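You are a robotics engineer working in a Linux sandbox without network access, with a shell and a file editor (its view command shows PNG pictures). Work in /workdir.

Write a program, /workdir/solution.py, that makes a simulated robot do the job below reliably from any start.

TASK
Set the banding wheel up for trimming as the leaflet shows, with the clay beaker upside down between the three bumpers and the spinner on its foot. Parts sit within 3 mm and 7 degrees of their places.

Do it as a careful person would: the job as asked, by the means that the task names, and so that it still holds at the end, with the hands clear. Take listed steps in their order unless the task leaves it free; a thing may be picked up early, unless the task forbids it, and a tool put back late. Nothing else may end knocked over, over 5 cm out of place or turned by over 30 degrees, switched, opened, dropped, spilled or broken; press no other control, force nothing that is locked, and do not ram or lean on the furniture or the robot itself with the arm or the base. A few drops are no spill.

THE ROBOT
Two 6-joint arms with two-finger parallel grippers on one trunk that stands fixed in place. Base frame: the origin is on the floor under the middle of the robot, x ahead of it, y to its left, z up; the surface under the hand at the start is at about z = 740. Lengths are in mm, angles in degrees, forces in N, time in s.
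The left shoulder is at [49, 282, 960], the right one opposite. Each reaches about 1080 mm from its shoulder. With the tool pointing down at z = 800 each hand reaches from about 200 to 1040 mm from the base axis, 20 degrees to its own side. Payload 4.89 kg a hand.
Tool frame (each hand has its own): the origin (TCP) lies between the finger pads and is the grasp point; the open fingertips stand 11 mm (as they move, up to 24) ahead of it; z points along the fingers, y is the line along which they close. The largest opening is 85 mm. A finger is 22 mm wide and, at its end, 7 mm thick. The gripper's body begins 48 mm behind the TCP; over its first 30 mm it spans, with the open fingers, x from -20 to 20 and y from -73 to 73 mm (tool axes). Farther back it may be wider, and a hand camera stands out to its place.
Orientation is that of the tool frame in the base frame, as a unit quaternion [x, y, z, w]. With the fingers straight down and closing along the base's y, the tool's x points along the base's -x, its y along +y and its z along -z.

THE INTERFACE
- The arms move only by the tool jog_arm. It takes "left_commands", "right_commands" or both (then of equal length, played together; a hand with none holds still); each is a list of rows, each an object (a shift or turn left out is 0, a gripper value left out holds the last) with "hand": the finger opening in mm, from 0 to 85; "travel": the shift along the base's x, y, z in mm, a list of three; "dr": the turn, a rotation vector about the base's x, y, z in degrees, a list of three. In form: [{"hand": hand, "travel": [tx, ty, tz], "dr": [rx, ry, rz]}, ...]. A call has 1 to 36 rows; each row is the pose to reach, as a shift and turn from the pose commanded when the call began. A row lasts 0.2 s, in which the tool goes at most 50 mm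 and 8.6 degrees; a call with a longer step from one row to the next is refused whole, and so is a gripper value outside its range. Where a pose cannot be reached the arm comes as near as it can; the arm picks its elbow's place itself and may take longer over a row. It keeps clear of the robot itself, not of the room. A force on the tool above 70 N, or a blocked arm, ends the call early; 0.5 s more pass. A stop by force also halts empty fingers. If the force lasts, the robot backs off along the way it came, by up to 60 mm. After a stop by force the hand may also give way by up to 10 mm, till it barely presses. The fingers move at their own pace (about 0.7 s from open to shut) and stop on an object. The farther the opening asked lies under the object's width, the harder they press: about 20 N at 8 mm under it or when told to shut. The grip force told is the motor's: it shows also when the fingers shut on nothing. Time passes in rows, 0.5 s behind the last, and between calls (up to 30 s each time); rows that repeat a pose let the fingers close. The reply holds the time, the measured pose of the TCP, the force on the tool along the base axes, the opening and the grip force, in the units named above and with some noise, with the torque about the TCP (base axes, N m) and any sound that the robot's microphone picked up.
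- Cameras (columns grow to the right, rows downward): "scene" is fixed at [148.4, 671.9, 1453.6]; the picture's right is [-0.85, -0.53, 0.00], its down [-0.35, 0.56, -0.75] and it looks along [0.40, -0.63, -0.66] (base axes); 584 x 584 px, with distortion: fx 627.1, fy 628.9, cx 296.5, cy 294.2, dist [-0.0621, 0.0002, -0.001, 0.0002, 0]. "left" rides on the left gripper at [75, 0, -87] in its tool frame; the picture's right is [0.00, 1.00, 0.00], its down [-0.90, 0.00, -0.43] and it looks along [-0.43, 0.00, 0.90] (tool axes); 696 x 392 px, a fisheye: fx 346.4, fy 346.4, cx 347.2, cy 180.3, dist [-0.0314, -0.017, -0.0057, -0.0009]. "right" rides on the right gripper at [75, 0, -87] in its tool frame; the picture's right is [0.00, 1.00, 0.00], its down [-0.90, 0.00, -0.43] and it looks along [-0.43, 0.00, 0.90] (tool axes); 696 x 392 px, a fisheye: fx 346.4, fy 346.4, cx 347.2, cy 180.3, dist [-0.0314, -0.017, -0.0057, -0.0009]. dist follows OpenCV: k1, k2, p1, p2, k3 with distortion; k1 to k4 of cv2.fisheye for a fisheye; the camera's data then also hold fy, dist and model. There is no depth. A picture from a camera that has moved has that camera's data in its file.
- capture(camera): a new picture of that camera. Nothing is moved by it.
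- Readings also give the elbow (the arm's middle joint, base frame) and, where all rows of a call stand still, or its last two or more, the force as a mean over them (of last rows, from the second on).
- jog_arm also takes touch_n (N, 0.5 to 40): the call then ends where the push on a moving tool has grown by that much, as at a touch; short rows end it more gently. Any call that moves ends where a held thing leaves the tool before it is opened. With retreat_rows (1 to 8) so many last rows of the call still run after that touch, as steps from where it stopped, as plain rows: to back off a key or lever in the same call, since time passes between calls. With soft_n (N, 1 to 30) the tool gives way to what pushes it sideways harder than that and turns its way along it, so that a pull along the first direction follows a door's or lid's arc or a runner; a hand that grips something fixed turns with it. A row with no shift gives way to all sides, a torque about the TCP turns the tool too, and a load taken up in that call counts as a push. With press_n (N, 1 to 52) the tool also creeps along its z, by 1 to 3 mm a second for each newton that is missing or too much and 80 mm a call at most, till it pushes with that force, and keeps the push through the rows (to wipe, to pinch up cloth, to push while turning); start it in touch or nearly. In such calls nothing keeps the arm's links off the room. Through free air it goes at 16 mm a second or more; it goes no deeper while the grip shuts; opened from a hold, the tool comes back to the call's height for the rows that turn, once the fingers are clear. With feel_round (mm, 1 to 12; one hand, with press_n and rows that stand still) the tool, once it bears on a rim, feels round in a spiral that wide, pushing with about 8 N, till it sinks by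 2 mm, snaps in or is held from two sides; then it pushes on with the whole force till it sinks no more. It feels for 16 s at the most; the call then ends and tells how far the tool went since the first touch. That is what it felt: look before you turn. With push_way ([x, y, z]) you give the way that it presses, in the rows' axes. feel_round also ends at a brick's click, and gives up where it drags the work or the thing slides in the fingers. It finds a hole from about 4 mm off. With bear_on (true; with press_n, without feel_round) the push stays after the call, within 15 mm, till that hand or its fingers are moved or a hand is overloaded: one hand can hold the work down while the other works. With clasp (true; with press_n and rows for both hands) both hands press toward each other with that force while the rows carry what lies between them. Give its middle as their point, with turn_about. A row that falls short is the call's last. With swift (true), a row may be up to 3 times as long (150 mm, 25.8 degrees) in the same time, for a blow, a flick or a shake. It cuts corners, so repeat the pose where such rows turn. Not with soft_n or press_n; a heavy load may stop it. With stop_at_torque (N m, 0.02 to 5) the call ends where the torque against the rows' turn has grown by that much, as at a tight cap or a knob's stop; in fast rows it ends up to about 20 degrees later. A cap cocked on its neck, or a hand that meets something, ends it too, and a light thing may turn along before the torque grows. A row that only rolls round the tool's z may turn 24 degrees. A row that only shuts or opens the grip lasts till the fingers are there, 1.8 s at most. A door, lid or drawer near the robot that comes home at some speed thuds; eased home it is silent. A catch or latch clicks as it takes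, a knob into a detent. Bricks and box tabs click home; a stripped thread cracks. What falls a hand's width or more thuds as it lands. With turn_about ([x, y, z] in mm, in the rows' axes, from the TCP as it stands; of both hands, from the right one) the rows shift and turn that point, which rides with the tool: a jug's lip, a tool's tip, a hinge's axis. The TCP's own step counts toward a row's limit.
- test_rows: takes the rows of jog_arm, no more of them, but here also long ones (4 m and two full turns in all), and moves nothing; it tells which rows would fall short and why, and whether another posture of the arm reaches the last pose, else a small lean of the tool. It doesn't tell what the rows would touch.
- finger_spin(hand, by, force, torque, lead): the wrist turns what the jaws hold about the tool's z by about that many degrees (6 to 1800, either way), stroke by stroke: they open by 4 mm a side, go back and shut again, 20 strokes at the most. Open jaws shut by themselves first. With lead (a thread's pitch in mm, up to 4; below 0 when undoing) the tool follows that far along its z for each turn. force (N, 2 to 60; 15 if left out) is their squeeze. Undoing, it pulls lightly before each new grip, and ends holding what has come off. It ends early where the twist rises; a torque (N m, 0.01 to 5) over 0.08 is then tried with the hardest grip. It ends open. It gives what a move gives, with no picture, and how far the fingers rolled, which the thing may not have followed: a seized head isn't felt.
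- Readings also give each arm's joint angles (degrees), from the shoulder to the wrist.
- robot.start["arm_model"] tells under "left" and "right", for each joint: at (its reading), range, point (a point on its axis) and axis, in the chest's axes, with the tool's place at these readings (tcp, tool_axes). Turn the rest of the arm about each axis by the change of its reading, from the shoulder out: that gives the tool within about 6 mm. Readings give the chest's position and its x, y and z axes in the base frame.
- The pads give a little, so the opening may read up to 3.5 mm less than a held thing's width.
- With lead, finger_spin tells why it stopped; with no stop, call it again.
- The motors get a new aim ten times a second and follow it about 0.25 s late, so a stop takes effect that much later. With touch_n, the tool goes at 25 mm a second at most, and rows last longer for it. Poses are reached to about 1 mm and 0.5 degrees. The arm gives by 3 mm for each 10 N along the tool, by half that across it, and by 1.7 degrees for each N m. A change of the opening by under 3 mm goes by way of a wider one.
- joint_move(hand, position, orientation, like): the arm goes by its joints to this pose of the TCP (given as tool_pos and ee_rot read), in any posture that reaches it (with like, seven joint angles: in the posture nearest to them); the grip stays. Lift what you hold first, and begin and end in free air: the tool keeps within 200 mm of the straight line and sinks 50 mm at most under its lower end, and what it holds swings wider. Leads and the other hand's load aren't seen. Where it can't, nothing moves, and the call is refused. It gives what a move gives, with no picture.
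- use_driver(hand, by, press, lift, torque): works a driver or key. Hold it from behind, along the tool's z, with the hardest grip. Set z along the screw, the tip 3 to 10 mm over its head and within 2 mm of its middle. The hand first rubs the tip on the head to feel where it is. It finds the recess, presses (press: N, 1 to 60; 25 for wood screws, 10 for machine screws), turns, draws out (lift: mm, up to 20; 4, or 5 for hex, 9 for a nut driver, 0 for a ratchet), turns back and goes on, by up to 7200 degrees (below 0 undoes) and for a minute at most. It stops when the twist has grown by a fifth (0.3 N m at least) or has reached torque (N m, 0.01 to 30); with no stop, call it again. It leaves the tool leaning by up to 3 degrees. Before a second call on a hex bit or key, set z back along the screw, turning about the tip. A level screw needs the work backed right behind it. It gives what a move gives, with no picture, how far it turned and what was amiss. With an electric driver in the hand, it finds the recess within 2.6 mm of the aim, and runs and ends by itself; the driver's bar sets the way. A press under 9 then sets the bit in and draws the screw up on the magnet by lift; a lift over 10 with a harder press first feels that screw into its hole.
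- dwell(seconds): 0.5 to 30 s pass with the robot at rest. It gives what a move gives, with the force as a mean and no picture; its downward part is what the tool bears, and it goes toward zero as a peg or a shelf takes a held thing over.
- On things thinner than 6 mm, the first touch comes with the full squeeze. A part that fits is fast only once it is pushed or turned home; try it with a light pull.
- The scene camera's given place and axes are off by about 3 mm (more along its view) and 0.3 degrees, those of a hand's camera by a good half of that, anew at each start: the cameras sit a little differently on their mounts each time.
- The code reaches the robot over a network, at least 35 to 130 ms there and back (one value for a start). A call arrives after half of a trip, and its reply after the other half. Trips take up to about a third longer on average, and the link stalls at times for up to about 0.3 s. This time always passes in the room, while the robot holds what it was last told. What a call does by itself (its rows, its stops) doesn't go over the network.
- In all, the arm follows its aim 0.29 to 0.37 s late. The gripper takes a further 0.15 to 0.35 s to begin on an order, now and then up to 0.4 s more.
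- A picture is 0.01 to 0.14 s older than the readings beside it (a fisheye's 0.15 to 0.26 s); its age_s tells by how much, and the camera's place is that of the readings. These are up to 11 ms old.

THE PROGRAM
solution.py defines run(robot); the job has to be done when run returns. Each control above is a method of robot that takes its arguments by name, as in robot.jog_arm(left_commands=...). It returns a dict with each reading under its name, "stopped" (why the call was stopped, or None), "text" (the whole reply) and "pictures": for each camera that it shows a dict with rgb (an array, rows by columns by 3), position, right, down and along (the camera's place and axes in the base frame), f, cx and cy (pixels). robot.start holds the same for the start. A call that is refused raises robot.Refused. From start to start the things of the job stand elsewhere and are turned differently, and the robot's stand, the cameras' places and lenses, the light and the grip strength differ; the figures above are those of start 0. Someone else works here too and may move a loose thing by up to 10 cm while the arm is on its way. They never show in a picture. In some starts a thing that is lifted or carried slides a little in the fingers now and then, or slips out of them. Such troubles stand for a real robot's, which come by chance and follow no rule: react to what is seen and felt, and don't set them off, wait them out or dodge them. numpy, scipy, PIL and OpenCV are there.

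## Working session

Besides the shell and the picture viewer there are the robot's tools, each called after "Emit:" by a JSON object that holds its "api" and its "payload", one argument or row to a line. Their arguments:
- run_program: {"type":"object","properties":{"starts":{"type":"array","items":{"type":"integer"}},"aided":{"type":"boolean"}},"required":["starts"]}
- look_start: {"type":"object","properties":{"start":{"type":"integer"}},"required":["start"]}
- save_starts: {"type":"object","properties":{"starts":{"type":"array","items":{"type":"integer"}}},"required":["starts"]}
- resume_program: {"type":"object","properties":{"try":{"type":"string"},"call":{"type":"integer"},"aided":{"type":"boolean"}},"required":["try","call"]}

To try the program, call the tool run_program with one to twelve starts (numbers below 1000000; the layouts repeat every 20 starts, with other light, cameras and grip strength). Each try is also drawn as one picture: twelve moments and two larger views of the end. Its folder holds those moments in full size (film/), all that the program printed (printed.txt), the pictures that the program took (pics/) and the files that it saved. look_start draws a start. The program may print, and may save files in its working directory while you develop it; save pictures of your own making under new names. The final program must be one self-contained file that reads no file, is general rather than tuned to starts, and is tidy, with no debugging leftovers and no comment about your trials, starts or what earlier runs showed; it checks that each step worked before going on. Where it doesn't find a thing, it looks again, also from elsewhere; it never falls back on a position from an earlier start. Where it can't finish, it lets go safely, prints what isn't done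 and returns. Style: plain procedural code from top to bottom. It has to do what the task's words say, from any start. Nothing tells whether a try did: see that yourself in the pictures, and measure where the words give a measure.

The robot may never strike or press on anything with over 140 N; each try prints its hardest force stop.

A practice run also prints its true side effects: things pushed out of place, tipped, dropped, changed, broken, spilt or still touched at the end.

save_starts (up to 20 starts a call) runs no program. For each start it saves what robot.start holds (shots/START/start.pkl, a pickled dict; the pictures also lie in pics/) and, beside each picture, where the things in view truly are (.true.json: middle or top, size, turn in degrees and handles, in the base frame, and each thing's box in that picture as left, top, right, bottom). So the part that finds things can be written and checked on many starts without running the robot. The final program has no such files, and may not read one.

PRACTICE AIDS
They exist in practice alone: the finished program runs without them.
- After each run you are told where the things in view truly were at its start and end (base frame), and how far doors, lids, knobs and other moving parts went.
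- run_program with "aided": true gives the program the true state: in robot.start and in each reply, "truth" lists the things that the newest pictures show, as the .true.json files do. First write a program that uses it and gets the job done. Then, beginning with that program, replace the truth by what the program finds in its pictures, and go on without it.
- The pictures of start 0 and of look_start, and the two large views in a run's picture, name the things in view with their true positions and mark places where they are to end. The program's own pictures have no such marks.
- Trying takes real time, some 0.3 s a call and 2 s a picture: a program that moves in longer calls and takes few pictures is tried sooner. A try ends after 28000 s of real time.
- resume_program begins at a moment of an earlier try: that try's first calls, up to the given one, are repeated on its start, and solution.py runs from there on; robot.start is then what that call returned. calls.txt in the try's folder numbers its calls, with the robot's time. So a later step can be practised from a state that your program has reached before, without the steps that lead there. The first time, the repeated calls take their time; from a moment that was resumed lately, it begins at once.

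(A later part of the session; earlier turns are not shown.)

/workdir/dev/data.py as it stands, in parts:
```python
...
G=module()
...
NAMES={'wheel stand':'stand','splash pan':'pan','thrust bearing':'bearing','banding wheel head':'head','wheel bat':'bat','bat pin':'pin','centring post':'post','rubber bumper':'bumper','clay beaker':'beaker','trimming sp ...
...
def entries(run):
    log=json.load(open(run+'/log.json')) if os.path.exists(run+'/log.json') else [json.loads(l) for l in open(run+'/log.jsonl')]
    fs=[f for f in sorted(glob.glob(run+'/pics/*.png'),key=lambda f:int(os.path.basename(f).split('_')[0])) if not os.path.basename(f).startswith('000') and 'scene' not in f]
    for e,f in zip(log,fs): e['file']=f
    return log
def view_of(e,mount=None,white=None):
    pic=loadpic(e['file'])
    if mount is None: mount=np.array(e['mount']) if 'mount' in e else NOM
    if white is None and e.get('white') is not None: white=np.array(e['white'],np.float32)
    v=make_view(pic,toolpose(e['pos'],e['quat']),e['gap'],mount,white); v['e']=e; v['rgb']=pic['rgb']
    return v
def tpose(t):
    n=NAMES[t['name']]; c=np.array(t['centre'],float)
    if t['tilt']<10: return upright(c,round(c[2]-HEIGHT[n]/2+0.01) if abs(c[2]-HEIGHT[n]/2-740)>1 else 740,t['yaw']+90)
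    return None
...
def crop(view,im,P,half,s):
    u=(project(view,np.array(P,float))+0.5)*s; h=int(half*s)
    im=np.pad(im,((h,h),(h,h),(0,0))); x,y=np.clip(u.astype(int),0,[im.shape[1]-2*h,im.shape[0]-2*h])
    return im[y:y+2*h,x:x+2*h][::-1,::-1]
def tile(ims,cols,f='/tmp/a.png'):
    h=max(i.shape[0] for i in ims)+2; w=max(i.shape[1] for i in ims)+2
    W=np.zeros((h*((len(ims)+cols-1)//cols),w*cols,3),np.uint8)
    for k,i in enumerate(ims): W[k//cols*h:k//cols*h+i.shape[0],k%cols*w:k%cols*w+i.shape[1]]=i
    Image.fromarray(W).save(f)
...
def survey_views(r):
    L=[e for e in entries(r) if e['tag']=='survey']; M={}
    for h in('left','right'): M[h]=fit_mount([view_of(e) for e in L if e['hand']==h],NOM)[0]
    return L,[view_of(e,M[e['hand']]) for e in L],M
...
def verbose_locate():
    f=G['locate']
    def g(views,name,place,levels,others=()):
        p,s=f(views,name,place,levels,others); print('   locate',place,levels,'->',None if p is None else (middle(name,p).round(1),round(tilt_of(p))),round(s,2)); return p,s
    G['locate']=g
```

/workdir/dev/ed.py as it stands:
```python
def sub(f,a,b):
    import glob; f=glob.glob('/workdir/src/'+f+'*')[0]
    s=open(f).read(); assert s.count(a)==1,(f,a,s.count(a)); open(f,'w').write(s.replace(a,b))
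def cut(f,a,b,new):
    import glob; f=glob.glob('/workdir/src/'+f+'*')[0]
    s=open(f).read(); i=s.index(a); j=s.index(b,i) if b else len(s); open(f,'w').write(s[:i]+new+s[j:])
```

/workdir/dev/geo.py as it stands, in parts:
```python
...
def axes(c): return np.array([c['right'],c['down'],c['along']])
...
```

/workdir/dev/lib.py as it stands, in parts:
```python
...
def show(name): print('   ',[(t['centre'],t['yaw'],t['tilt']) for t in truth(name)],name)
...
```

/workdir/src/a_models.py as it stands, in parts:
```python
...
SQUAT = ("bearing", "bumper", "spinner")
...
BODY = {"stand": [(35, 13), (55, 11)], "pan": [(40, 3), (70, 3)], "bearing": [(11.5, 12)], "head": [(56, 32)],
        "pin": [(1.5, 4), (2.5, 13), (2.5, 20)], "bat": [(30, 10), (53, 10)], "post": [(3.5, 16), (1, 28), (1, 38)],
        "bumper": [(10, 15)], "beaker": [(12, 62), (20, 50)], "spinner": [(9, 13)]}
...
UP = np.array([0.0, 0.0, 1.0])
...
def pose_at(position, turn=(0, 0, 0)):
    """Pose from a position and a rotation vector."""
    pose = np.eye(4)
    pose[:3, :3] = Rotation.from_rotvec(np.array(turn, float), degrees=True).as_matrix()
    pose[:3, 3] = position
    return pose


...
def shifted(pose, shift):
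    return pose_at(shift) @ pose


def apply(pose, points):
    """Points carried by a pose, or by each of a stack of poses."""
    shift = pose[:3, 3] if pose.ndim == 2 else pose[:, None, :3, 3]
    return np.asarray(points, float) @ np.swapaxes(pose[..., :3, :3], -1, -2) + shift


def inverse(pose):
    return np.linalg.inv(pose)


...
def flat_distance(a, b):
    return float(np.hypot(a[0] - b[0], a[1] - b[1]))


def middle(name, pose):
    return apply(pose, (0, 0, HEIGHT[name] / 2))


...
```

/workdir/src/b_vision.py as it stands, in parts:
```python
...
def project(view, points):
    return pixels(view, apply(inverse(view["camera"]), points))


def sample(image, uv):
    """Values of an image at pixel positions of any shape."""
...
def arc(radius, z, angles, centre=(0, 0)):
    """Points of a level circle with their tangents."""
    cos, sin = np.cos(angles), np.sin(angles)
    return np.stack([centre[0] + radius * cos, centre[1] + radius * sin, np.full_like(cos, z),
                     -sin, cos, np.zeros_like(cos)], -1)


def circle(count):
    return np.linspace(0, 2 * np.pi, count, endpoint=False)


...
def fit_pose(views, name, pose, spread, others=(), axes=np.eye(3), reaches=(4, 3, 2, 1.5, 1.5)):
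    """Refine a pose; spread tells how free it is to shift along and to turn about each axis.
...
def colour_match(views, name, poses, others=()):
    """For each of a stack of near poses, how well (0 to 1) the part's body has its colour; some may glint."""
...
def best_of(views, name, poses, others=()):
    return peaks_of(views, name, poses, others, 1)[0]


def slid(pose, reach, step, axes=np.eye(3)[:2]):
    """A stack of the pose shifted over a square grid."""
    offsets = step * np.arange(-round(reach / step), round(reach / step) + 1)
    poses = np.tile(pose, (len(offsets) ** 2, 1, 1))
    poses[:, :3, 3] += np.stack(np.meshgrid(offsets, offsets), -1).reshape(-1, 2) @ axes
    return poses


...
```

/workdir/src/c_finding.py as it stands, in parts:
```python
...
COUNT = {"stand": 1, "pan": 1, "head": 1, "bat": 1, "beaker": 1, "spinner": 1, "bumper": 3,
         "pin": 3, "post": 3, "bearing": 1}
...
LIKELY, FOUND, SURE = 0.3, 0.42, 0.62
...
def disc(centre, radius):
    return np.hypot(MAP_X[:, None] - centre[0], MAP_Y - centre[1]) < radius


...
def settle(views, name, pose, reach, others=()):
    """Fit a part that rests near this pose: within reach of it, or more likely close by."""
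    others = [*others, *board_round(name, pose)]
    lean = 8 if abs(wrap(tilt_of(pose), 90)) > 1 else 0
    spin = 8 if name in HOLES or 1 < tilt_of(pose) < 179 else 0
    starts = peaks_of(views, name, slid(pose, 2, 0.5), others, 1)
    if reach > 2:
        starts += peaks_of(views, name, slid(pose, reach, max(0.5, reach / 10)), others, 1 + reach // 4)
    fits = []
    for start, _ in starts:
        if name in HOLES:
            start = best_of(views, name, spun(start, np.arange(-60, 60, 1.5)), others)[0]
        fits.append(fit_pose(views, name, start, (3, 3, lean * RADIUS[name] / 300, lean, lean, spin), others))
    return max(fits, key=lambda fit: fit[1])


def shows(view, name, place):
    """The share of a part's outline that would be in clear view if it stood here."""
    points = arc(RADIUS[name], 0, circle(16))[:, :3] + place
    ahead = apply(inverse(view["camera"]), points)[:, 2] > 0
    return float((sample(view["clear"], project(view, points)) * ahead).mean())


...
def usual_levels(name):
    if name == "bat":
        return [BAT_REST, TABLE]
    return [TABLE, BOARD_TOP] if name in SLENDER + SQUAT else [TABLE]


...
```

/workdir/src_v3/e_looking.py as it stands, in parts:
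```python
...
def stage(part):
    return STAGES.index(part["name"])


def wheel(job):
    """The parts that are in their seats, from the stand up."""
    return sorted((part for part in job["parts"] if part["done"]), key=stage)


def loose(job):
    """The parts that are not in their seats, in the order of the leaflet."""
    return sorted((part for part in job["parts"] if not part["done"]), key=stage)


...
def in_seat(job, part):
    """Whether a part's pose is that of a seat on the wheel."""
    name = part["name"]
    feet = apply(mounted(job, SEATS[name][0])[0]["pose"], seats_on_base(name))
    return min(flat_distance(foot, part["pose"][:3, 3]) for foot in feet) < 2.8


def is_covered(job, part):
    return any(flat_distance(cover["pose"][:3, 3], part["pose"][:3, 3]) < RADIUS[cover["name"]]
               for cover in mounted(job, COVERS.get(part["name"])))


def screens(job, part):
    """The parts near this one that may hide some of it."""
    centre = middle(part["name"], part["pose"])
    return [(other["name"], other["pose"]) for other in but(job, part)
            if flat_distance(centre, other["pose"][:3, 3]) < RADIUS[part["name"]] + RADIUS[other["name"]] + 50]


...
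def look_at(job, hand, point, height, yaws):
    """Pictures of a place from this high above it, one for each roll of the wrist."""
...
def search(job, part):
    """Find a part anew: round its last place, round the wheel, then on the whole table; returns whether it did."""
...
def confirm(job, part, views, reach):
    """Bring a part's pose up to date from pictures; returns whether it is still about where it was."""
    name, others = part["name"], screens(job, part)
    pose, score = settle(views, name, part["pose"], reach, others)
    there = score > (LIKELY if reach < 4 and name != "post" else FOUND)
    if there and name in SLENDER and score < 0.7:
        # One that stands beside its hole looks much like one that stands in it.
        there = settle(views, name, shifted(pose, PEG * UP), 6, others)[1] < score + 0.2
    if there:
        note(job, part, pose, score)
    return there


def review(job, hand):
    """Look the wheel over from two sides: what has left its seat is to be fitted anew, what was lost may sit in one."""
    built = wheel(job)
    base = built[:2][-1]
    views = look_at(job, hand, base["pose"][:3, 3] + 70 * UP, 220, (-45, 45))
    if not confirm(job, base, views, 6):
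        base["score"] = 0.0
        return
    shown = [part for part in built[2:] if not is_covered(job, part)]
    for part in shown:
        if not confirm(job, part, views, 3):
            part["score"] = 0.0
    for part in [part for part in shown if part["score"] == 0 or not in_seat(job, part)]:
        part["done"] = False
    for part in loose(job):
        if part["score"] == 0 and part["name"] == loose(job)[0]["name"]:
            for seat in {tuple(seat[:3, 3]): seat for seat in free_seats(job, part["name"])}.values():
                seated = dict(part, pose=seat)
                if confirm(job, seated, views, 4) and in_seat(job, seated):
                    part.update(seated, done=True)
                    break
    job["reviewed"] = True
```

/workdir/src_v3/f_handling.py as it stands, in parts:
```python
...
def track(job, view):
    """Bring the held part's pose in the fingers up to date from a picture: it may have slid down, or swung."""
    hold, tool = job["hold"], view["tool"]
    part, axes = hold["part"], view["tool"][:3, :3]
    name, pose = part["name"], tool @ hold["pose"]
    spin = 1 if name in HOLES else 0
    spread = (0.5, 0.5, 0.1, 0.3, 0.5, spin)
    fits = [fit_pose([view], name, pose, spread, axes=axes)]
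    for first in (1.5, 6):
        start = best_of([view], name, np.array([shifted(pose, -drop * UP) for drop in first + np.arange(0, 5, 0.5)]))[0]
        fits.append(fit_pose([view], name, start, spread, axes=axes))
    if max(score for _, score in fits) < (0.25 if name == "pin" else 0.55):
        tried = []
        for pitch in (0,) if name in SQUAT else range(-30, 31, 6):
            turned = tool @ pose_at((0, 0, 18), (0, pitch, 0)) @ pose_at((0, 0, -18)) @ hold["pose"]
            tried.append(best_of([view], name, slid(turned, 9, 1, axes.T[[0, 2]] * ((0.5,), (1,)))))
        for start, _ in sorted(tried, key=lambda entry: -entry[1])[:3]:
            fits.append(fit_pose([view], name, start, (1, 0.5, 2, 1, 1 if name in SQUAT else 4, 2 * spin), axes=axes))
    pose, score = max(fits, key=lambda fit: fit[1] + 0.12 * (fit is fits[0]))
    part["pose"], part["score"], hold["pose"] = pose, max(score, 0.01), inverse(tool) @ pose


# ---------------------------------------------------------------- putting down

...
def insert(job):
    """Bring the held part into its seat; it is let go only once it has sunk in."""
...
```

```bash
cd /workdir && cp -r src src_v4 && cat dev/findall.sh && cat dev/tail.py && cat dev/trk.py && cat dev/bench.py && ls runs | tail -30
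```

```text
cd /workdir/dev; export OMP_NUM_THREADS=1; rm -f /tmp/map_*.png; (python3 find.py 0 $1 > /tmp/f0.txt 2>&1 & python3 find.py 1 $1 > /tmp/f1.txt 2>&1; wait); cat /tmp/f0.txt /tmp/f1.txt
python3 -c "
from data import *
tile([np.array(Image.open(f)) for f in sorted(glob.glob('/tmp/map_*.png'),key=lambda f:int(f[9:-4]))],5)"


# ======== development wrapper (not part of the final program)
import json as _json, time as _time, traceback as _tb, sys as _sys
cv2.setNumThreads(1)
_D={'log':[],'truth':None,'depth':0,'job':None}
_N={'wheel stand':'stand','splash pan':'pan','thrust bearing':'bearing','banding wheel head':'head','wheel bat':'bat','bat pin':'pin','centring post':'post','rubber bumper':'bumper','clay beaker':'beaker','trimming spinner':'spinner'}
_out=open('trace.txt','w')
def _p(*a):
    j=_D['job']; print('%6.1f'%(j['state']['clock'] if j else 0),' '*_D['depth'],*a,file=_out,flush=True)
def _r(x,n=1): return np.round(np.asarray(x,float),n).tolist()
def _err(part):
    T=[t for t in _D['truth'] or [] if _N.get(t['name'])==part['name']]
    m=middle(part['name'],part['pose']); s='%s@%s t%.0f s%.2f'%(part['name'],_r(m),tilt_of(part['pose']),part['score'])
    if T:
        t=min(T,key=lambda t:np.linalg.norm(m-t['centre'])); s+=' ERR%s T%s'%(_r(m-t['centre']),t['tilt'])
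        if part['name'] in HOLES: s+=' dyaw%.1f'%wrap(yaw_of(part['pose'])-t['yaw']-90,120)
    return s
def snapshot(job,hand):
    r=job['robot'].capture(camera=hand); _D['truth']=r.get('truth'); st=job['state']
    f=_sys._getframe(1); tag=f.f_code.co_name; tag='survey' if tag=='sweep' else f.f_back.f_code.co_name
    e=dict(tag=tag,hand=hand,pos=st[hand+'_tool_pos'],quat=st[hand+'_ee_rot'],gap=st[hand+'_finger_gap'],truth=r.get('truth'),clock=st['clock'],
           parts=[(p['name'],_r(p['pose'],5),p['score'],p.get('done')) for p in job['parts']])
    if job['hold']: e['held']=[i for i,p in enumerate(job['parts']) if p is job['hold']['part']][0]; e['heldpose']=_r(job['hold']['pose'],5)
    if hand in job['white']: e['mount']=_r(job['mount'][hand],6); e['white']=_r(job['white'][hand],2)
    _D['log'].append(e); _D['n']=len(_D['log'])-1
    with open('log.jsonl','a') as o: o.write(_json.dumps(e)+'\n')
    return r['pictures'][hand],tool_of(job,hand),gap_of(job,hand)
def _wrap(name,before=None,after=None):
    f=globals()[name]
    def g(*a,**k):
        if before: _p(name,before(*a,**k))
        _D['depth']+=1
        try: r=f(*a,**k)
        except Exception as e:
            if _D.get('exc') is not e: _D['exc']=e; _p('!!',name,repr(e))
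            raise
        finally: _D['depth']-=1
        if after:
            s=after(r,*a,**k)
            if s: _p(name+':',s)
        return r
    globals()[name]=g
def _mv(r,job,hand,goals,opening=None,step=42,rest=2,touch=None):
    st=job['state']
    if 'out of reach' in st['text']: return 'SHORT '+st['text'].split('out of reach')[1].split('\n')[0][:200]
    if (touch and (r or touch!=10)) or st['stopped']:
        h=job['hold']; t=tool_of(job,hand)
        return 'touch=%s -> %s at %s foot %s F%s gap %s %s'%(touch,r,_r(t[:3,3]),_r((t@h['pose'])[:3,3],2) if h else '',st[hand+'_contact_force'],st[hand+'_finger_gap'],(st['stopped'] or '')[:60])
_wrap('move',None,_mv)
_wrap('travel',lambda job,hand,goal,opening=None:'%s %s roll %.0f lean %.0f'%(hand,_r(goal[:3,3],0),roll_of(hand,goal),180-tilt_of(goal)))
for _n in ('fit_part','relocate','make_room'): _wrap(_n,lambda job,part:'======== '+part['name']+' cpu %.0f'%_time.process_time())
for _n in ('pick','inspect','search'): _wrap(_n,lambda job,part,*a,**k:_err(part),lambda r,job,part,*a,**k:str(r or '')+' '+_err(part))
for _n in ('set_down','insert','recover','let_go','take_down','review','sweep'): _wrap(_n,lambda *a,**k:'')
_wrap('confirm',None,lambda r,job,part,views,reach:'#%d %s '%(_D['n'],r)+_err(part))
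_wrap('spot',None,lambda r,job,part,*a:'#%d %s '%(_D['n'],r)+_err(part))
_wrap('track',None,lambda r,job,view:'#%d '%_D['n']+_err(job['hold']['part'])+' in hand %s axis %s gap %s'%(_r(job['hold']['pose'][:3,3],2),_r(np.degrees(job['hold']['pose'][:2,2])),gap_of(job,job['hold']['hand'])))
_wrap('align',None,lambda r,job,hand,goal,point,tol:str(_r(apply(goal,point)-apply(tool_of(job,hand),point),2))+' aim '+str(_r(apply(goal,point),2)))
_wrap('rated_grasps',None,lambda r,job,part,t,*a:'score' in part and part['name']+' tip=%s '%t+str([(round(float(c),1),h[0],n) for c,h,n in r[:2]]))
_wrap('in_reach',None,lambda r,*a:'' if r else 'NO')
def _sv(job): _D['job']=job; return ''
_wrap('survey',_sv,lambda r,job:'\n'+'\n'.join('      '+_err(p) for p in job['parts']))
_run=run
def run(robot):
    try: _run(robot)
    except Exception:
        _p(_tb.format_exc()); print(_tb.format_exc()[-600:])
_LIMIT=1500
_attempt=attempt
def attempt(job,action):
    if job['state']['clock']>_LIMIT: raise TimeoutError('practice time limit')
    return _attempt(job,action)
# usage: trk.py RUNGLOB part : re-run track on logged pictures, from the logged prior; prints only the doubtful ones
from data import *
import collections
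S=collections.defaultdict(list)
for r in sorted(glob.glob('/workdir/runs/'+sys.argv[1]))[int(sys.argv[2])::2]:
    if not os.path.exists(r+'/log.jsonl'): continue
    for n,e in enumerate(entries(r)):
        if 'held' in e and e['truth']:
            name=e['parts'][e['held']][0]; v=view_of(e); part={'name':name}
            job={'hold':{'part':part,'pose':np.array(e['heldpose'])}}; track(job,v)
            t=min([t for t in e['truth'] if NAMES.get(t['name'])==name] or [None],key=lambda t:np.linalg.norm(middle(name,part['pose'])-t['centre']) if t else 0)
            if not t: continue
            err=middle(name,part['pose'])-t['centre']; jump=np.abs(job['hold']['pose']-e['heldpose'])[:3,3].max()
            S[name].append(part['score'])
            if np.abs(err).max()>1.5 or abs(tilt_of(part['pose'])-t['tilt'])>3 or jump>2: print(r[-10:],n,name,'s%.2f'%part['score'],'t%.0f'%tilt_of(part['pose']),err,t['tilt'],'jump %.1f'%jump)
print({k:(len(v),round(min(v),2),round(float(np.median(v)),2)) for k,v in S.items()})
# usage: bench.py name[,name] RUNGLOB k  -> settle from perturbed truth in single logged pictures
from data import *
cv2.setNumThreads(1)
def collect(names,pat,per=8):
    rng=np.random.default_rng(0); out=[]
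    for r in sorted(sum([glob.glob('/workdir/runs/'+p+'*') for p in pat.split(',')],[])):
        L=entries(r); L=[e for e in L if 'mount' in e and e['truth'] and 'held' not in e and 'file' in e]
        for name in names:
            C=[]
            for e in L:
                for t in e['truth']:
                    if NAMES.get(t['name'])==name and t['tilt']<2 and np.linalg.norm(np.array(e['pos'])-t['centre'])<260: C.append((e,t))
            for i in rng.permutation(len(C))[:per]: out.append((r[-11:],name,*C[i]))
    return out
def runbench(cases,reach=9):
    rng=np.random.default_rng(1); R=[]
    for r,name,e,t in cases:
        v=view_of(e); p=tpose(t); d=rng.uniform(-1,1,2)*reach*0.5
        if name in SLENDER or name=='beaker': p[2,3]=np.round(t['centre'][2]-HEIGHT[name]/2+0.5*(name in SLENDER))
        if shows(v,name,middle(name,p))<0.6: continue
        oth=[(q[0],np.array(q[1])) for q in e['parts'] if q[2]>0 and flat_distance(np.array(q[1])[:3,3],p[:3,3])<150 and not (q[0]==name and flat_distance(np.array(q[1])[:3,3],p[:3,3])<12)]
        q,s=G['settle']([v],name,shifted(p,(*d,0)),reach,oth)
        f=G['settle']([v],name,shifted(p,(*(rng.choice([-1,1],2)*(RADIUS[name]+16)),0)),reach,oth)[1]
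        R.append((r,name,flat_distance(q[:3,3],p[:3,3]),s,f,e['file'][-14:]))
    return R
def report(R,tag=''):
    for name in sorted({r[1] for r in R}):
        a=np.array([r[2:5] for r in R if r[1]==name]); ok=a[:,0]<2
        print(tag,name,'n',len(a),'wrong',(~ok).sum(),'err med %.2f'%np.median(a[:,0]),'score min %.2f p3 %.2f p10 %.2f med %.2f'%(a[ok,1].min(),*np.percentile(a[ok,1],[3,10,50])),'false p90 %.2f p98 %.2f'%tuple(np.percentile(a[:,2],[90,98])),flush=True)
020_start17
020_start19
020_start5
020_start6
020_start7
020_start8
021_start20
021_start22
021_start23
021_start24
021_start25
021_start27
021_start29
021_start35
021_start36
021_start37
021_start38
021_start39
026_start101
026_start105
026_start114
026_start127
026_start134
026_start142
026_start146
026_start166
026_start167
026_start172
026_start176
026_start23
```

```bash
cd /workdir && cat dev/data.py && cat dev/stats.py && cat dev/ends.py && cat dev/show.py && cat dev/build.py
```

```text
import sys, json, glob, os, time, pickle, numpy as np, cv2
from PIL import Image
from scipy.spatial.transform import Rotation
np.set_printoptions(suppress=True,linewidth=200,precision=2)
def module(files=None):
    g={}
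    for f in sorted(glob.glob('/workdir/src/*.py')): exec(compile(open(f).read(),f,'exec'),g)
    return g
G=module()
globals().update({k:v for k,v in G.items() if not k.startswith('__')})
NAMES={'wheel stand':'stand','splash pan':'pan','thrust bearing':'bearing','banding wheel head':'head','wheel bat':'bat','bat pin':'pin','centring post':'post','rubber bumper':'bumper','clay beaker':'beaker','trimming spinner':'spinner'}
NOM=pose_at((75.13,-0.03,-87.57),(-19.99,-20,88.37))
def loadpic(f):
    c=json.load(open(f[:-4]+'.json')); c['rgb']=np.array(Image.open(f).convert('RGB')); return c
def toolpose(p,q):
    T=np.eye(4); T[:3,:3]=Rotation.from_quat(q).as_matrix(); T[:3,3]=p; return T
def entries(run):
    log=json.load(open(run+'/log.json')) if os.path.exists(run+'/log.json') else [json.loads(l) for l in open(run+'/log.jsonl')]
    fs=[f for f in sorted(glob.glob(run+'/pics/*.png'),key=lambda f:int(os.path.basename(f).split('_')[0])) if not os.path.basename(f).startswith('000') and 'scene' not in f]
    for e,f in zip(log,fs): e['file']=f
    return log
def view_of(e,mount=None,white=None):
    pic=loadpic(e['file'])
    if mount is None: mount=np.array(e['mount']) if 'mount' in e else NOM
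    if white is None and e.get('white') is not None: white=np.array(e['white'],np.float32)
    v=make_view(pic,toolpose(e['pos'],e['quat']),e['gap'],mount,white); v['e']=e; v['rgb']=pic['rgb']
    return v
def tpose(t):
    n=NAMES[t['name']]; c=np.array(t['centre'],float)
    if t['tilt']<10: return upright(c,round(c[2]-HEIGHT[n]/2+0.01) if abs(c[2]-HEIGHT[n]/2-740)>1 else 740,t['yaw']+90)
    return None
def draw(view,things,s=1,others=(),img=None,col=(255,0,255)):
    im=cv2.resize(view['rgb'].astype(np.uint8),None,fx=s,fy=s,interpolation=cv2.INTER_CUBIC) if img is None else img
    for n,p in things:
        uv,_=in_picture(view,p,visible_edges(view,n,p,others))
        for u in uv[sample(view['clear'],uv)>0.99]:
            x,y=np.round((u+0.5)*s-0.5).astype(int)
            if 0<=y<im.shape[0]-1 and 0<=x<im.shape[1]-1: im[y:y+1+(s>2),x:x+1+(s>2)]=col
    return im
def crop(view,im,P,half,s):
    u=(project(view,np.array(P,float))+0.5)*s; h=int(half*s)
    im=np.pad(im,((h,h),(h,h),(0,0))); x,y=np.clip(u.astype(int),0,[im.shape[1]-2*h,im.shape[0]-2*h])
    return im[y:y+2*h,x:x+2*h][::-1,::-1]
def tile(ims,cols,f='/tmp/a.png'):
    h=max(i.shape[0] for i in ims)+2; w=max(i.shape[1] for i in ims)+2
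    W=np.zeros((h*((len(ims)+cols-1)//cols),w*cols,3),np.uint8)
    for k,i in enumerate(ims): W[k//cols*h:k//cols*h+i.shape[0],k%cols*w:k%cols*w+i.shape[1]]=i
    Image.fromarray(W).save(f)
RUNS=sorted(glob.glob('/workdir/runs/009_*')+glob.glob('/workdir/runs/010_*')+['/workdir/runs/012_start4'])

def survey_views(r):
    L=[e for e in entries(r) if e['tag']=='survey']; M={}
    for h in('left','right'): M[h]=fit_mount([view_of(e) for e in L if e['hand']==h],NOM)[0]
    return L,[view_of(e,M[e['hand']]) for e in L],M
def job_at(run,n):
    run='/workdir/runs/'+run; L=entries(run); f=run+'/maps.pkl'
    if not os.path.exists(f): pickle.dump(take_stock(survey_views(run)[1][:12])[1],open(f,'wb'))
    e=L[n]
    return L,{'maps':pickle.load(open(f,'rb')),'hand':e['hand'],'hold':None,'parts':[dict(name=p[0],pose=np.array(p[1]),score=p[2],done=p[3]) for p in e['parts']]}
def verbose_locate():
    f=G['locate']
    def g(views,name,place,levels,others=()):
        p,s=f(views,name,place,levels,others); print('   locate',place,levels,'->',None if p is None else (middle(name,p).round(1),round(tilt_of(p))),round(s,2)); return p,s
    G['locate']=g
import re,glob,sys,collections,numpy as np
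S=collections.defaultdict(list)
for f in sorted(sum([glob.glob('/workdir/runs/%s*/trace.txt'%p) for p in sys.argv[1:]],[])):
    ctx='';k=0
    for l in open(f):
        w=l.split()
        if len(w)<2: continue
        if w[1] in('pick','insert','let_go','review','set_down','inspect','search'): ctx=w[1];k=0
        if w[1]=='move:' and ctx=='pick': ctx='pick-low'
        m=re.search(r'(confirm|track|spot): #\d+ (True|False)? ?(\w+)@\[([^]]*)\] t(\d+) s([\d.]+) ERR\[([^]]*)\] T(\d+)',l)
        if m and m[2]!='False':
            err=np.array(eval(m[7])); ok=np.abs(err).max()<1.6 and abs(int(m[5])-int(m[8]))<5
            if ctx=='let_go' and float(m[4].split(',')[2])<780: c='table'
            else: c=ctx
            S[(m[3],m[1],c)].append((float(m[6]),ok))
for k in sorted(S):
    g=[s for s,o in S[k] if o]; b=[s for s,o in S[k] if not o]
    if len(g)>2: print('%-8s %-8s %-9s n=%3d min %.2f p10 %.2f med %.2f'%(*k,len(g),min(g),np.percentile(g,10),np.median(g)),'BAD',sorted(b)[-6:] if b else '')
# last true places seen in aided runs, relative to the pan's axis
import sys,glob,json,numpy as np
for r in sorted(sum([glob.glob('/workdir/runs/%s*'%p) for p in sys.argv[1:]],[])):
    L=[json.loads(l) for l in open(r+'/log.jsonl')]
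    T=L[-1]['truth']
    if not T: continue
    c=[t for t in T if t['name'] in('splash pan',)]
    if not c: print(r,'no pan'); continue
    c=np.array(c[0]['centre'])
    print(r.split('/')[-1],' '.join('%s:%.1f/%d%s'%(t['name'].split()[-1][:4],np.hypot(*(t['centre']-c)[:2]),t['centre'][2],'/T%d'%t['tilt'] if t['tilt']>1 else '') for t in T if np.hypot(*(t['centre']-c)[:2])<100 and 'pan' not in t['name']))
# usage: show.py RUN n[:name,name] ...  -> pictures with the program's next-known poses drawn in
from data import *
run='/workdir/runs/'+sys.argv[1]; L=entries(run); ims=[]
s=float(os.environ.get('S',1)); half=int(os.environ.get('H',0))
for a in sys.argv[2:]:
    n,_,names=a.partition(':'); n=int(n); e=L[n]; v=view_of(e); P=L[min(n+1,len(L)-1)]['parts'] if not os.environ.get('PRE') else e['parts']
    th=[(p[0],np.array(p[1])) for p in P]
    if 'held' in e: th[e['held']]=(th[e['held']][0],v['tool']@np.array((L[n+1] if n+1<len(L) and 'held' in L[n+1] and not os.environ.get('PRE') else e)['heldpose']))
    im=cv2.resize(v['rgb'],None,fx=s,fy=s,interpolation=cv2.INTER_CUBIC)
    for i,(nm,p) in enumerate(th):
        if nm in names.split(','): draw(v,[(nm,p)],s,[t for j,t in enumerate(th) if j!=i and flat_distance(t[1][:3,3],p[:3,3])<120],im)
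    ims.append(crop(v,im,apply(v['tool'],(0,0,30)),half,s) if half else im[::-1,::-1])
tile(ims,int(os.environ.get('C',2)))
import glob,sys
s='\n\n'.join(open(f).read() for f in sorted(glob.glob('/workdir/src/*.py')))
if 'final' not in sys.argv:
    s+=open('/workdir/dev/tail.py').read()
    for a in sys.argv[1:]: s+='\n'+a+'\n'
compile(s,'solution.py','exec'); open('/workdir/solution.py','w').write(s); print(len(s.splitlines()),'lines')
```

```bash
cd /workdir && time bash dev/findall.sh 026
```

```text
tart101 29s  stan:78, pan:65, head:82, bat:82, beak:65, spin:84, bump:93,91,88, pin:82,81,80, post:88,88,85, bear:64,
tart114 37s  stan:68, pan:78, head:85, bat:83, beak:80, spin:50(d6 t38/0), bump:93,89,87, pin:91,86,70, post:88,87,83, bear:70,
tart134 30s  stan:71, pan:71, head:78, bat:86, beak:82, spin:80, bump:92,90,85, pin:94,89,77, post:88,87,85, bear:81,
tart146 27s  stan:79, pan:74, head:81, bat:91, beak:80, spin:89, bump:94,94,92, pin:91,89,81, post:88,87,85, bear:77,
tart167 33s  stan:68, pan:70, head:87, bat:86, beak:65, spin:86, bump:87,82,80, pin:88,87,84, post:88,87,79, bear:71,
tart176 29s  stan:77, pan:75, head:86, bat:87, beak:77, spin:87, bump:94,93,91, pin:86,80,79, post:84,81,72, bear:68,
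tart105 29s  stan:81, pan:79, head:84, bat:90, beak:79, spin:80, bump:92,91,89, pin:95,95,92, post:85,84,83, bear:80,
tart127 39s  stan:72, pan:67, head:86, bat:86, beak:68, spin:91, bump:92,91,91, pin:88,86,85, post:88,85,85, bear:63,
tart142 32s  stan:81, pan:69, head:75, bat:89, beak:76, spin:92, bump:95,94,91, pin:87,84,82, post:90,88,86, bear:65,
tart166 33s  stan:77, pan:74, head:84, bat:88, beak:74, spin:92, bump:93,91,90, pin:88,85,84, post:90,89,88, bear:80,
tart172 18s  stan:75, pan:65, head:81, bat:80, beak:80, spin:95, bump:96,91,90, pin:83,81,73, post:87,85,81, bear:85,
start23 22s  stan:77, pan:69, head:87, bat:85, beak:66, spin:87, bump:94,93,90, pin:84,82,79, post:89,84,83, bear:69,
real	3m33.137s
user	6m38.531s
sys	0m4.075s
```

```bash
cd /workdir && grep -n "spinner" runs/026_start114/trace.txt | head -8; cd dev; cat > t.py <<'E'
from data import *
r='/workdir/runs/026_start114'
L,V,M=survey_views(r)
t=[t for e in L for t in e['truth'] if t['name']=='trimming spinner'][0]
p=tpose(t); print(t)
ims=[]
for v in V:
    if shows(v,'spinner',middle('spinner',p))>0.4:
        s=4
        im=cv2.resize(v['rgb'],None,fx=s,fy=s,interpolation=cv2.INTER_CUBIC)
        ims.append(crop(v,im,middle('spinner',p),35,s))
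        body=np.vstack([arc(r,z,circle(12))[:,:3] for r,z in BODY['spinner']])
        l=sample(v['light'],project(v,apply(p,body))); R,Gg,B=np.log(l).T/2
        print(np.median(R-Gg),np.median(B-Gg),np.median((R+Gg+B)/3),colour_match([v],'spinner',p[None]),settle([v],'spinner',p,2)[1],v['white'])
tile(ims,6)
E
python3 t.py
```

```text
14:      spinner@[620.9, 336.9, 747.0] t0 s0.91 ERR[-1.1, -0.1, 0.0] T0
402: 634.6  rated_grasps: spinner tip=False [(0.2, 'l', 0), (0.3, 'l', 2)]
403: 634.6  fit_part ======== spinner cpu 70
404: 634.6   pick spinner@[620.9, 336.9, 747.0] t0 s0.91 ERR[-1.1, -0.1, 0.0] T0
405: 634.6    rated_grasps: spinner tip=False [(0.2, 'l', 0), (0.3, 'l', 2)]
407: 646.1    confirm: #104 True spinner@[622.5, 336.7, 747.0] t0 s0.89 ERR[0.5, -0.3, 0.0] T0
409: 648.6    confirm: #105 True spinner@[622.4, 336.5, 747.0] t0 s0.86 ERR[0.4, -0.5, 0.0] T0
411: 651.9    track: #106 spinner@[622.3, 336.7, 771.2] t0 s0.96 ERR[0.3, -0.3, 0.2] T0 in hand [0.15, -0.11, 29.52] axis [-0.3, 0.2] gap 30.9
{'name': 'trimming spinner', 'centre': [622.0, 337.0, 747.0], 'size': [31.0, 31.0, 14.0], 'yaw': -89.0, 'tilt': 0, 'foot_top_z': [740.0, 754.0]}
-0.2205247 -0.08008823 -0.88127434 [0.1] 0.02101814895870462 [196.71 188.7  163.57]
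-0.052700512 -0.08090447 -0.2144612 [0.13] 0.00918361595217694 [181.49 173.13 148.01]
-0.23553875 -0.093103826 -1.0620043 [0.1] 0.0 [185.74 179.01 157.34]
0.09140515 -0.46343616 0.21355131 [1.] 0.8837209343910217 [163.88 158.15 136.81]
0.11129466 -0.79341036 -0.022871692 [1.] 0.8936170339584351 [185.08 178.59 154.61]
0.15457433 -1.0166246 -0.15908027 [1.] 0.8292682766914368 [193.74 187.46 163.07]
```

View /tmp/a.png

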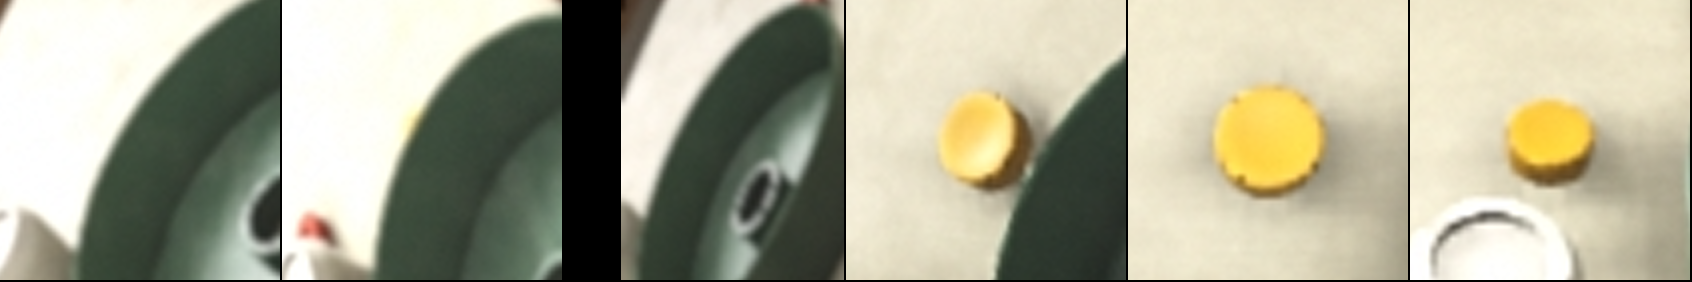

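```bash
cd /workdir/dev; cat > t.py <<'E'
from data import *
r='/workdir/runs/026_start114'
L,V,M=survey_views(r)
verbose_locate()
t=[t for e in L for t in e['truth'] if t['name']=='trimming spinner'][0]
p=tpose(t)
print([ (np.round(np.linalg.norm(v['camera'][:3,3]-t['centre'])),round(shows(v,'spinner',middle('spinner',p)),2),round(settle([v],'spinner',p,2)[1],2)) for v in V])
f=G['find_parts'](V,'spinner',1,usual_levels('spinner'),disc(t['centre'],60))
print([(middle('spinner',a),b) for a,b in f])
E
python3 t.py; cat find.py
```

```text
[(np.float64(724.0), 1.0, 0.02), (np.float64(657.0), 1.0, 0.01), (np.float64(656.0), 0.0, 0.0), (np.float64(880.0), 0.0, 0.0), (np.float64(883.0), 0.0, 0.0), (np.float64(930.0), 1.0, 0.0), (np.float64(560.0), 0.0, 0.0), (np.float64(474.0), 1.0, 0.88), (np.float64(470.0), 0.0, 0.0), (np.float64(403.0), 0.0, 0.0), (np.float64(405.0), 1.0, 0.89), (np.float64(502.0), 1.0, 0.83)]
   locate [620. 336. 754.] [740.0, 755.0] -> (array([620.8, 338.5, 752.8]), 38) 0.5
   locate [612. 322. 769.] [740.0, 755.0] -> (array([618.3, 331.1, 755.5]), 90) 0.25
   locate [604. 336. 769.] [740.0, 755.0] -> (array([613.1, 337.1, 755.5]), 90) 0.33
   locate [628. 322. 754.] [740.0, 755.0] -> (array([618.2, 331.1, 755.5]), 90) 0.24
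   locate [612. 350. 754.] [740.0, 755.0] -> (array([621.1, 336.9, 747. ]), 0) 0.9
[(array([621.07, 336.88, 747.  ]), 0.9024389982223511)]
from data import *
cv2.setNumThreads(1)
k=int(sys.argv[1]); RS=sorted(glob.glob('/workdir/runs/'+sys.argv[2]+'*')) if len(sys.argv)>2 else RUNS
for r in RS[k::2]:
    L,V,M=survey_views(r); V=V[:12]; L=L[:12]
    T={}
    for e in L:
        for t in e['truth']:
            if t['name'] in NAMES: T[NAMES[t['name']],tuple(t['centre'])]=t
    t0=time.time(); s=''; parts,maps=take_stock(V)
    for n in COUNT:
        s+=' '+n[:4]+':'; F=[q for q in parts if q['name']==n]
        for q in F:
            p=q['pose']
            d,t=min([(np.linalg.norm(middle(n,p)-c),t) for (m,c),t in T.items() if m==n],key=lambda x:x[0])
            ok=d<2.5 and abs(tilt_of(p)-t['tilt'])<8 and (n not in HOLES or abs(wrap(yaw_of(p)-t['yaw']-90,120))<2)
            s+=('%d'%(q['score']*100))+('' if ok else '(d%d t%d/%d)'%(d,tilt_of(p),t['tilt']))+','
        if len(F)<COUNT[n]: s+='MISSING'
    print(r[-7:],'%ds'%(time.time()-t0),s,flush=True)
    im=np.zeros(maps['bare'].shape+(3,),np.uint8); im[maps['bare']]=200; im[maps['board']]=(200,120,0); im[maps['tall']]=(200,0,0)
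    for q in parts: im[disc(middle(q['name'],q['pose']),RADIUS[q['name']])]=(0,80,255)
    cv2.imwrite('/tmp/map_%s.png'%r.split('start')[1],cv2.resize(im[::-1,::-1,::-1],None,fx=.5,fy=.5,interpolation=cv2.INTER_AREA))
```

```bash
cd /workdir/dev; cat > conf.py <<'E'
# usage: conf.py RUNGLOB 0|1 names: replays the looks of pick from the logged prior: close fit against best fit
from data import *
cv2.setNumThreads(1)
names=sys.argv[3].split(',')
out=[]
for r in sorted(sum([glob.glob('/workdir/runs/'+p+'*') for p in sys.argv[1].split(',')],[]))[int(sys.argv[2])::2]:
    L=entries(r)
    import re
    txt=open(r+'/trace.txt').read().splitlines(); ctx=None
    for l in txt:
        w=l.split()
        if len(w)>1 and w[1] in('pick',): ctx='first'
        m=re.search(r'confirm: #(\d+) (True|False) (\w+)@\[([^]]*)\]',l)
        if m and ctx=='first':
            ctx=None; n=int(m[1]); name=m[3]
            if name not in names or n>=len(L): continue
            e=L[n]; c=np.array(eval(m[4]))
            job={'parts':[dict(name=p[0],pose=np.array(p[1]),score=p[2],done=p[3]) for p in e['parts']]}
            part=min([p for p in job['parts'] if p['name']==name],key=lambda p:np.linalg.norm(middle(name,p['pose'])-c))
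            T=[t for t in e['truth'] or [] if NAMES.get(t['name'])==name]
            if not T: continue
            t=min(T,key=lambda t:np.linalg.norm(middle(name,part['pose'])-t['centre']))
            v=view_of(e); o=screens(job,part)
            a=G['settle']([v],name,part['pose'],2,o); b=G['settle']([v],name,part['pose'],9,o)
            d=lambda p:flat_distance(middle(name,p),t['centre'])
            row=(r[-12:],n,name,d(part['pose']),d(a[0]),a[1],d(b[0]),b[1]); out.append(row)
            if row[3]>3 or row[4]>2 or row[6]>2 or a[1]<0.5: print('%s #%d %s prior %.1f close %.1f s%.2f best %.1f s%.2f'%row,flush=True)
for name in names:
    s=[o[5] for o in out if o[2]==name and o[3]<3]
    if s: print(name,len(s),'min %.2f p5 %.2f med %.2f'%(min(s),np.percentile(s,5),np.median(s)))
E
export OMP_NUM_THREADS=1; (python3 conf.py 026,021 0 pin,post,bearing,bumper,spinner,beaker,bat,head,pan > /tmp/c0.txt 2>&1 & python3 conf.py 026,021 1 pin,post,bearing,bumper,spinner,beaker,bat,head,pan > /tmp/c1.txt 2>&1; wait); cat /tmp/c0.txt /tmp/c1.txt
```

```text
/021_start20 #88 beaker prior 76.8 close 76.0 s0.09 best 71.7 s0.14
/021_start23 #176 beaker prior 799.9 close 798.3 s0.39 best 806.9 s0.47
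/021_start25 #16 post prior 104.2 close 100.0 s0.01 best 92.8 s0.07
/021_start38 #23 pan prior 49.9 close 46.5 s0.02 best 54.1 s0.08
026_start134 #94 bumper prior 66.2 close 64.3 s0.01 best 64.4 s0.01
pin 44 min 0.59 p5 0.65 med 0.76
post 41 min 0.80 p5 0.85 med 0.88
bearing 15 min 0.51 p5 0.54 med 0.72
bumper 33 min 0.73 p5 0.75 med 0.84
spinner 11 min 0.76 p5 0.80 med 0.87
beaker 11 min 0.77 p5 0.78 med 0.82
bat 14 min 0.75 p5 0.76 med 0.83
head 13 min 0.84 p5 0.84 med 0.87
pan 14 min 0.57 p5 0.58 med 0.68
/021_start24 #19 bearing prior 83.8 close 85.2 s0.02 best 88.8 s0.02
/021_start37 #91 bumper prior 66.2 close 68.6 s0.00 best 68.8 s0.00
/021_start39 #105 spinner prior 93.3 close 94.0 s0.01 best 105.1 s0.02
026_start172 #14 pan prior 0.5 close 1.1 s0.47 best 1.1 s0.48
026_start172 #41 pin prior 0.8 close 0.6 s0.45 best 6.1 s0.49
/026_start23 #291 pin prior 1.1 close 0.1 s0.38 best 0.0 s0.39
pin 40 min 0.38 p5 0.50 med 0.75
post 46 min 0.54 p5 0.79 med 0.88
bearing 13 min 0.61 p5 0.63 med 0.76
bumper 43 min 0.66 p5 0.74 med 0.81
spinner 14 min 0.68 p5 0.69 med 0.83
beaker 14 min 0.71 p5 0.75 med 0.80
bat 13 min 0.76 p5 0.77 med 0.80
head 11 min 0.84 p5 0.85 med 0.89
pan 11 min 0.47 p5 0.50 med 0.65
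```

```bash
cd /workdir; cat > /tmp/e.py <<'E'
import sys; sys.path.insert(0,'dev')
from ed import *
sub('b','xxxx','xxxx') if 0 else None
sub('c','''    return max(fits, key=lambda fit: fit[1])


def shows''','''    return max(fits, key=lambda fit: fit[1] + 0.15 * (fit is fits[0]))


def shows''')
sub('e','''    there = score > (LIKELY if reach < 4 and name != "post" else FOUND)
''','''    unmoved = flat_distance(pose[:3, 3], part["pose"][:3, 3]) < 4
    there = score > (LIKELY if unmoved and name != "post" else FOUND)
''')
cut('e','def review(job, hand):','    for part in loose(job):\n        if part["score"] == 0 and','''def review(job, hand):
    """Look the wheel over: what has left its seat is to be fitted anew, and what was lost may sit in one."""
    built = wheel(job)
    base = built[:2][-1]
    shown = [part for part in built[2:] if not is_covered(job, part)]
    unseen, borne = [base, *shown], 0
    for height, yaws in ((220, (-45, 45)), (180, (-80, 0, 80))):
        if unseen:
            views = look_at(job, hand, base["pose"][:3, 3] + 70 * UP, height, yaws)
        results = [(part, confirm(job, part, views, 6 if part is base else 3)) for part in unseen]
        unseen = [part for part, there in results if not there]
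        borne = max([borne] + [stage(part) for part, there in results if there and part["score"] > SURE])
    for part in unseen:
        # A part that carries one which plainly shows is there too.
        if COUNT[part["name"]] > 1 or stage(part) > borne:
            part["score"] = 0.0
    if base["score"] == 0:
        return
    for part in [part for part in shown if part["score"] == 0 or not in_seat(job, part)]:
        part["done"] = False
''')
sub('f','''    fits = [fit_pose([view], name, pose, spread, axes=axes)]
''','''    fits = [fit_pose([view], name, pose, spread, axes=axes)]
''')
E
cat dev/ed.py; python3 /tmp/e.py; sed -n '/^def review/,$p' src/e_looking.py
```

```text
def sub(f,a,b):
    import glob; f=glob.glob('/workdir/src/'+f+'*')[0]
    s=open(f).read(); assert s.count(a)==1,(f,a,s.count(a)); open(f,'w').write(s.replace(a,b))
def cut(f,a,b,new):
    import glob; f=glob.glob('/workdir/src/'+f+'*')[0]
    s=open(f).read(); i=s.index(a); j=s.index(b,i) if b else len(s); open(f,'w').write(s[:i]+new+s[j:])
def review(job, hand):
    """Look the wheel over: what has left its seat is to be fitted anew, and what was lost may sit in one."""
    built = wheel(job)
    base = built[:2][-1]
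    shown = [part for part in built[2:] if not is_covered(job, part)]
    unseen, borne = [base, *shown], 0
    for height, yaws in ((220, (-45, 45)), (180, (-80, 0, 80))):
        if unseen:
            views = look_at(job, hand, base["pose"][:3, 3] + 70 * UP, height, yaws)
        results = [(part, confirm(job, part, views, 6 if part is base else 3)) for part in unseen]
        unseen = [part for part, there in results if not there]
        borne = max([borne] + [stage(part) for part, there in results if there and part["score"] > SURE])
    for part in unseen:
        # A part that carries one which plainly shows is there too.
        if COUNT[part["name"]] > 1 or stage(part) > borne:
            part["score"] = 0.0
    if base["score"] == 0:
        return
    for part in [part for part in shown if part["score"] == 0 or not in_seat(job, part)]:
        part["done"] = False
    for part in loose(job):
        if part["score"] == 0 and part["name"] == loose(job)[0]["name"]:
            for seat in {tuple(seat[:3, 3]): seat for seat in free_seats(job, part["name"])}.values():
                seated = dict(part, pose=seat)
                if confirm(job, seated, views, 4) and in_seat(job, seated):
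                    part.update(seated, done=True)
                    break
    job["reviewed"] = True
```

```bash
cd /workdir; cat > /tmp/e.py <<'E'
import sys; sys.path.insert(0,'dev')
from ed import *
cut('e','    unseen, borne = [base, *shown], 0','    for part in loose(job):\n        if part["score"] == 0 and','''    unseen, top = [base, *shown], 0
    for height, yaws in ((220, (-45, 45)), (180, (-80, 0, 80))):
        views = look_at(job, hand, base["pose"][:3, 3] + 70 * UP, height, yaws)
        results = [(part, confirm(job, part, views, 6 if part is base else 3)) for part in unseen]
        top = max([top] + [stage(part) for part, there in results if there and part["score"] > SURE])
        # A part that carries one which plainly shows is there too.
        unseen = [part for part, there in results if not there and (COUNT[part["name"]] > 1 or stage(part) >= top)]
        if not unseen:
            break
    for part in unseen:
        part["score"] = 0.0
        if part is base:
            return
    for part in [part for part in shown if part["score"] == 0 or not in_seat(job, part)]:
        part["done"] = False
''')
cut('f','    fits = [fit_pose([view], name, pose, spread, axes=axes)]','# ---------------------------------------------------------------- putting down','''    fits = [(*fit_pose([view], name, pose, spread, axes=axes), 0.12)]
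    for first in (1.5, 6):
        drops = np.array([shifted(pose, -drop * UP) for drop in first + np.arange(0, 5, 0.5)])
        fits.append((*fit_pose([view], name, best_of([view], name, drops)[0], spread, axes=axes), 0))
    if max(fit[1] for fit in fits) < (0.25 if name == "pin" else 0.55):
        tried, spread = [], (1, 0.5, 2, 1, 1 if name in SQUAT else 4, 2 * spin)
        for pitch in (0,) if name in SQUAT else range(-30, 31, 6):
            turned = tool @ pose_at((0, 0, 18), (0, pitch, 0)) @ pose_at((0, 0, -18)) @ hold["pose"]
            tried.append(best_of([view], name, slid(turned, 9, 1, axes.T[[0, 2]] * ((0.5,), (1,)))))
        for start, _ in sorted(tried, key=lambda entry: -entry[1])[:3]:
            fits.append((*fit_pose([view], name, start, spread, axes=axes), -0.15))
    # The larger the change, the more plainly it has to show.
    pose, score, _ = max(fits, key=lambda fit: fit[1] + fit[2])
    part["pose"], part["score"], hold["pose"] = pose, max(score, 0.01), inverse(tool) @ pose


''')
E
python3 /tmp/e.py; cd dev; export OMP_NUM_THREADS=1; (python3 trk.py '02[016]*' 0 > /tmp/c0.txt 2>&1 & python3 trk.py '02[016]*' 1 > /tmp/c1.txt 2>&1; wait); cat /tmp/c0.txt /tmp/c1.txt
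```

```text
20_start11 69 bat s0.81 t0 [ 0.29 -0.28 -0.3 ] 0 jump 2.2
20_start11 110 beaker s0.94 t0 [-0.32 -0.09  0.07] 0 jump 4.7
20_start11 111 beaker s0.94 t0 [ 0.16 -0.58 -0.06] 0 jump 4.7
20_start11 112 beaker s0.94 t0 [ 0.17  0.09 -0.01] 0 jump 5.1
20_start11 113 beaker s0.92 t1 [-0.49  0.02  0.59] 0 jump 4.7
20_start11 114 beaker s0.95 t1 [ 0.55 -0.32 -0.14] 0 jump 4.7
20_start11 115 beaker s0.88 t0 [-0.65 -0.21  0.98] 0 jump 4.6
21_start20 23 bearing s0.82 t0 [-0.32  0.5   0.21] 0 jump 3.0
21_start20 99 beaker s0.87 t1 [ 0.91 -0.78 -0.5 ] 1 jump 5.9
21_start25 196 pan s0.82 t0 [-0.1  -0.09 -0.52] 1 jump 2.8
21_start25 283 spinner s0.90 t0 [ 0.66 -0.37 -1.83] 0 jump 1.5
21_start29 31 pan s0.86 t0 [ 0.4  -0.63 -0.71] 1 jump 4.4
21_start36 55 bat s0.90 t1 [0.21 0.35 0.33] 1 jump 4.4
21_start38 62 pin s0.40 t0 [ 0.76 -0.09 -1.78] 0 jump 0.0
21_start38 63 pin s0.36 t0 [ 1.05  0.14 -1.87] 1 jump 0.1
6_start101 36 pan s0.68 t0 [ 0.97  0.12 -1.82] 1 jump 0.1
6_start101 73 bat s0.74 t0 [0.06 0.25 0.01] 0 jump 2.1
6_start134 69 pin s0.58 t0 [ 0.39 -0.15  1.99] 1 jump 0.3
6_start134 70 pin s0.70 t0 [-0.78 -0.58  2.35] 1 jump 1.1
6_start134 77 bat s0.58 t0 [ 0.9   0.16 -0.57] 1 jump 4.9
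{'post': (112, 0.6, 0.71), 'pan': (37, 0.5, 0.71), 'bearing': (61, 0.63, 0.75), 'head': (37, 0.78, 0.86), 'pin': (124, 0.27, 0.58), 'bat': (35, 0.58, 0.88), 'bumper': (92, 0.54, 0.8), 'beaker': (37, 0.65, 0.88), 'spinner': (30, 0.8, 0.94)}
20_start19 31 pan s0.69 t1 [ 0.33 -0.5  -1.63] 1 jump 0.1
020_start6 68 pin s0.52 t0 [-1.33 -0.39  2.27] 1 jump 0.8
020_start8 40 pin s0.51 t0 [ 0.53  0.46 -1.59] 0 jump 1.5
21_start24 16 pan s0.52 t2 [ 1.39 -0.71 -2.04] 0 jump 1.0
6_start127 34 pan s0.51 t1 [ 1.14  0.09 -2.12] 0 jump 0.5
6_start172 16 pan s0.36 t1 [ 0.81 -0.37 -1.91] 0 jump 0.5
6_start172 44 pin s0.39 t0 [ 6.33  0.2  -8.68] 2 jump 9.0
6_start172 45 pin s0.37 t0 [ 5.34  4.09 -8.88] 2 jump 0.1
6_start172 71 post s0.51 t1 [ 0.64  0.93 10.36] 11 jump 0.1
26_start23 279 post s0.76 t0 [-0.76 -0.02  1.7 ] 1 jump 0.3
{'pan': (35, 0.36, 0.69), 'bearing': (38, 0.61, 0.81), 'head': (34, 0.78, 0.86), 'pin': (118, 0.23, 0.54), 'bat': (36, 0.76, 0.89), 'post': (134, 0.51, 0.72), 'bumper': (123, 0.32, 0.8), 'beaker': (40, 0.65, 0.87), 'spinner': (40, 0.37, 0.93)}
```

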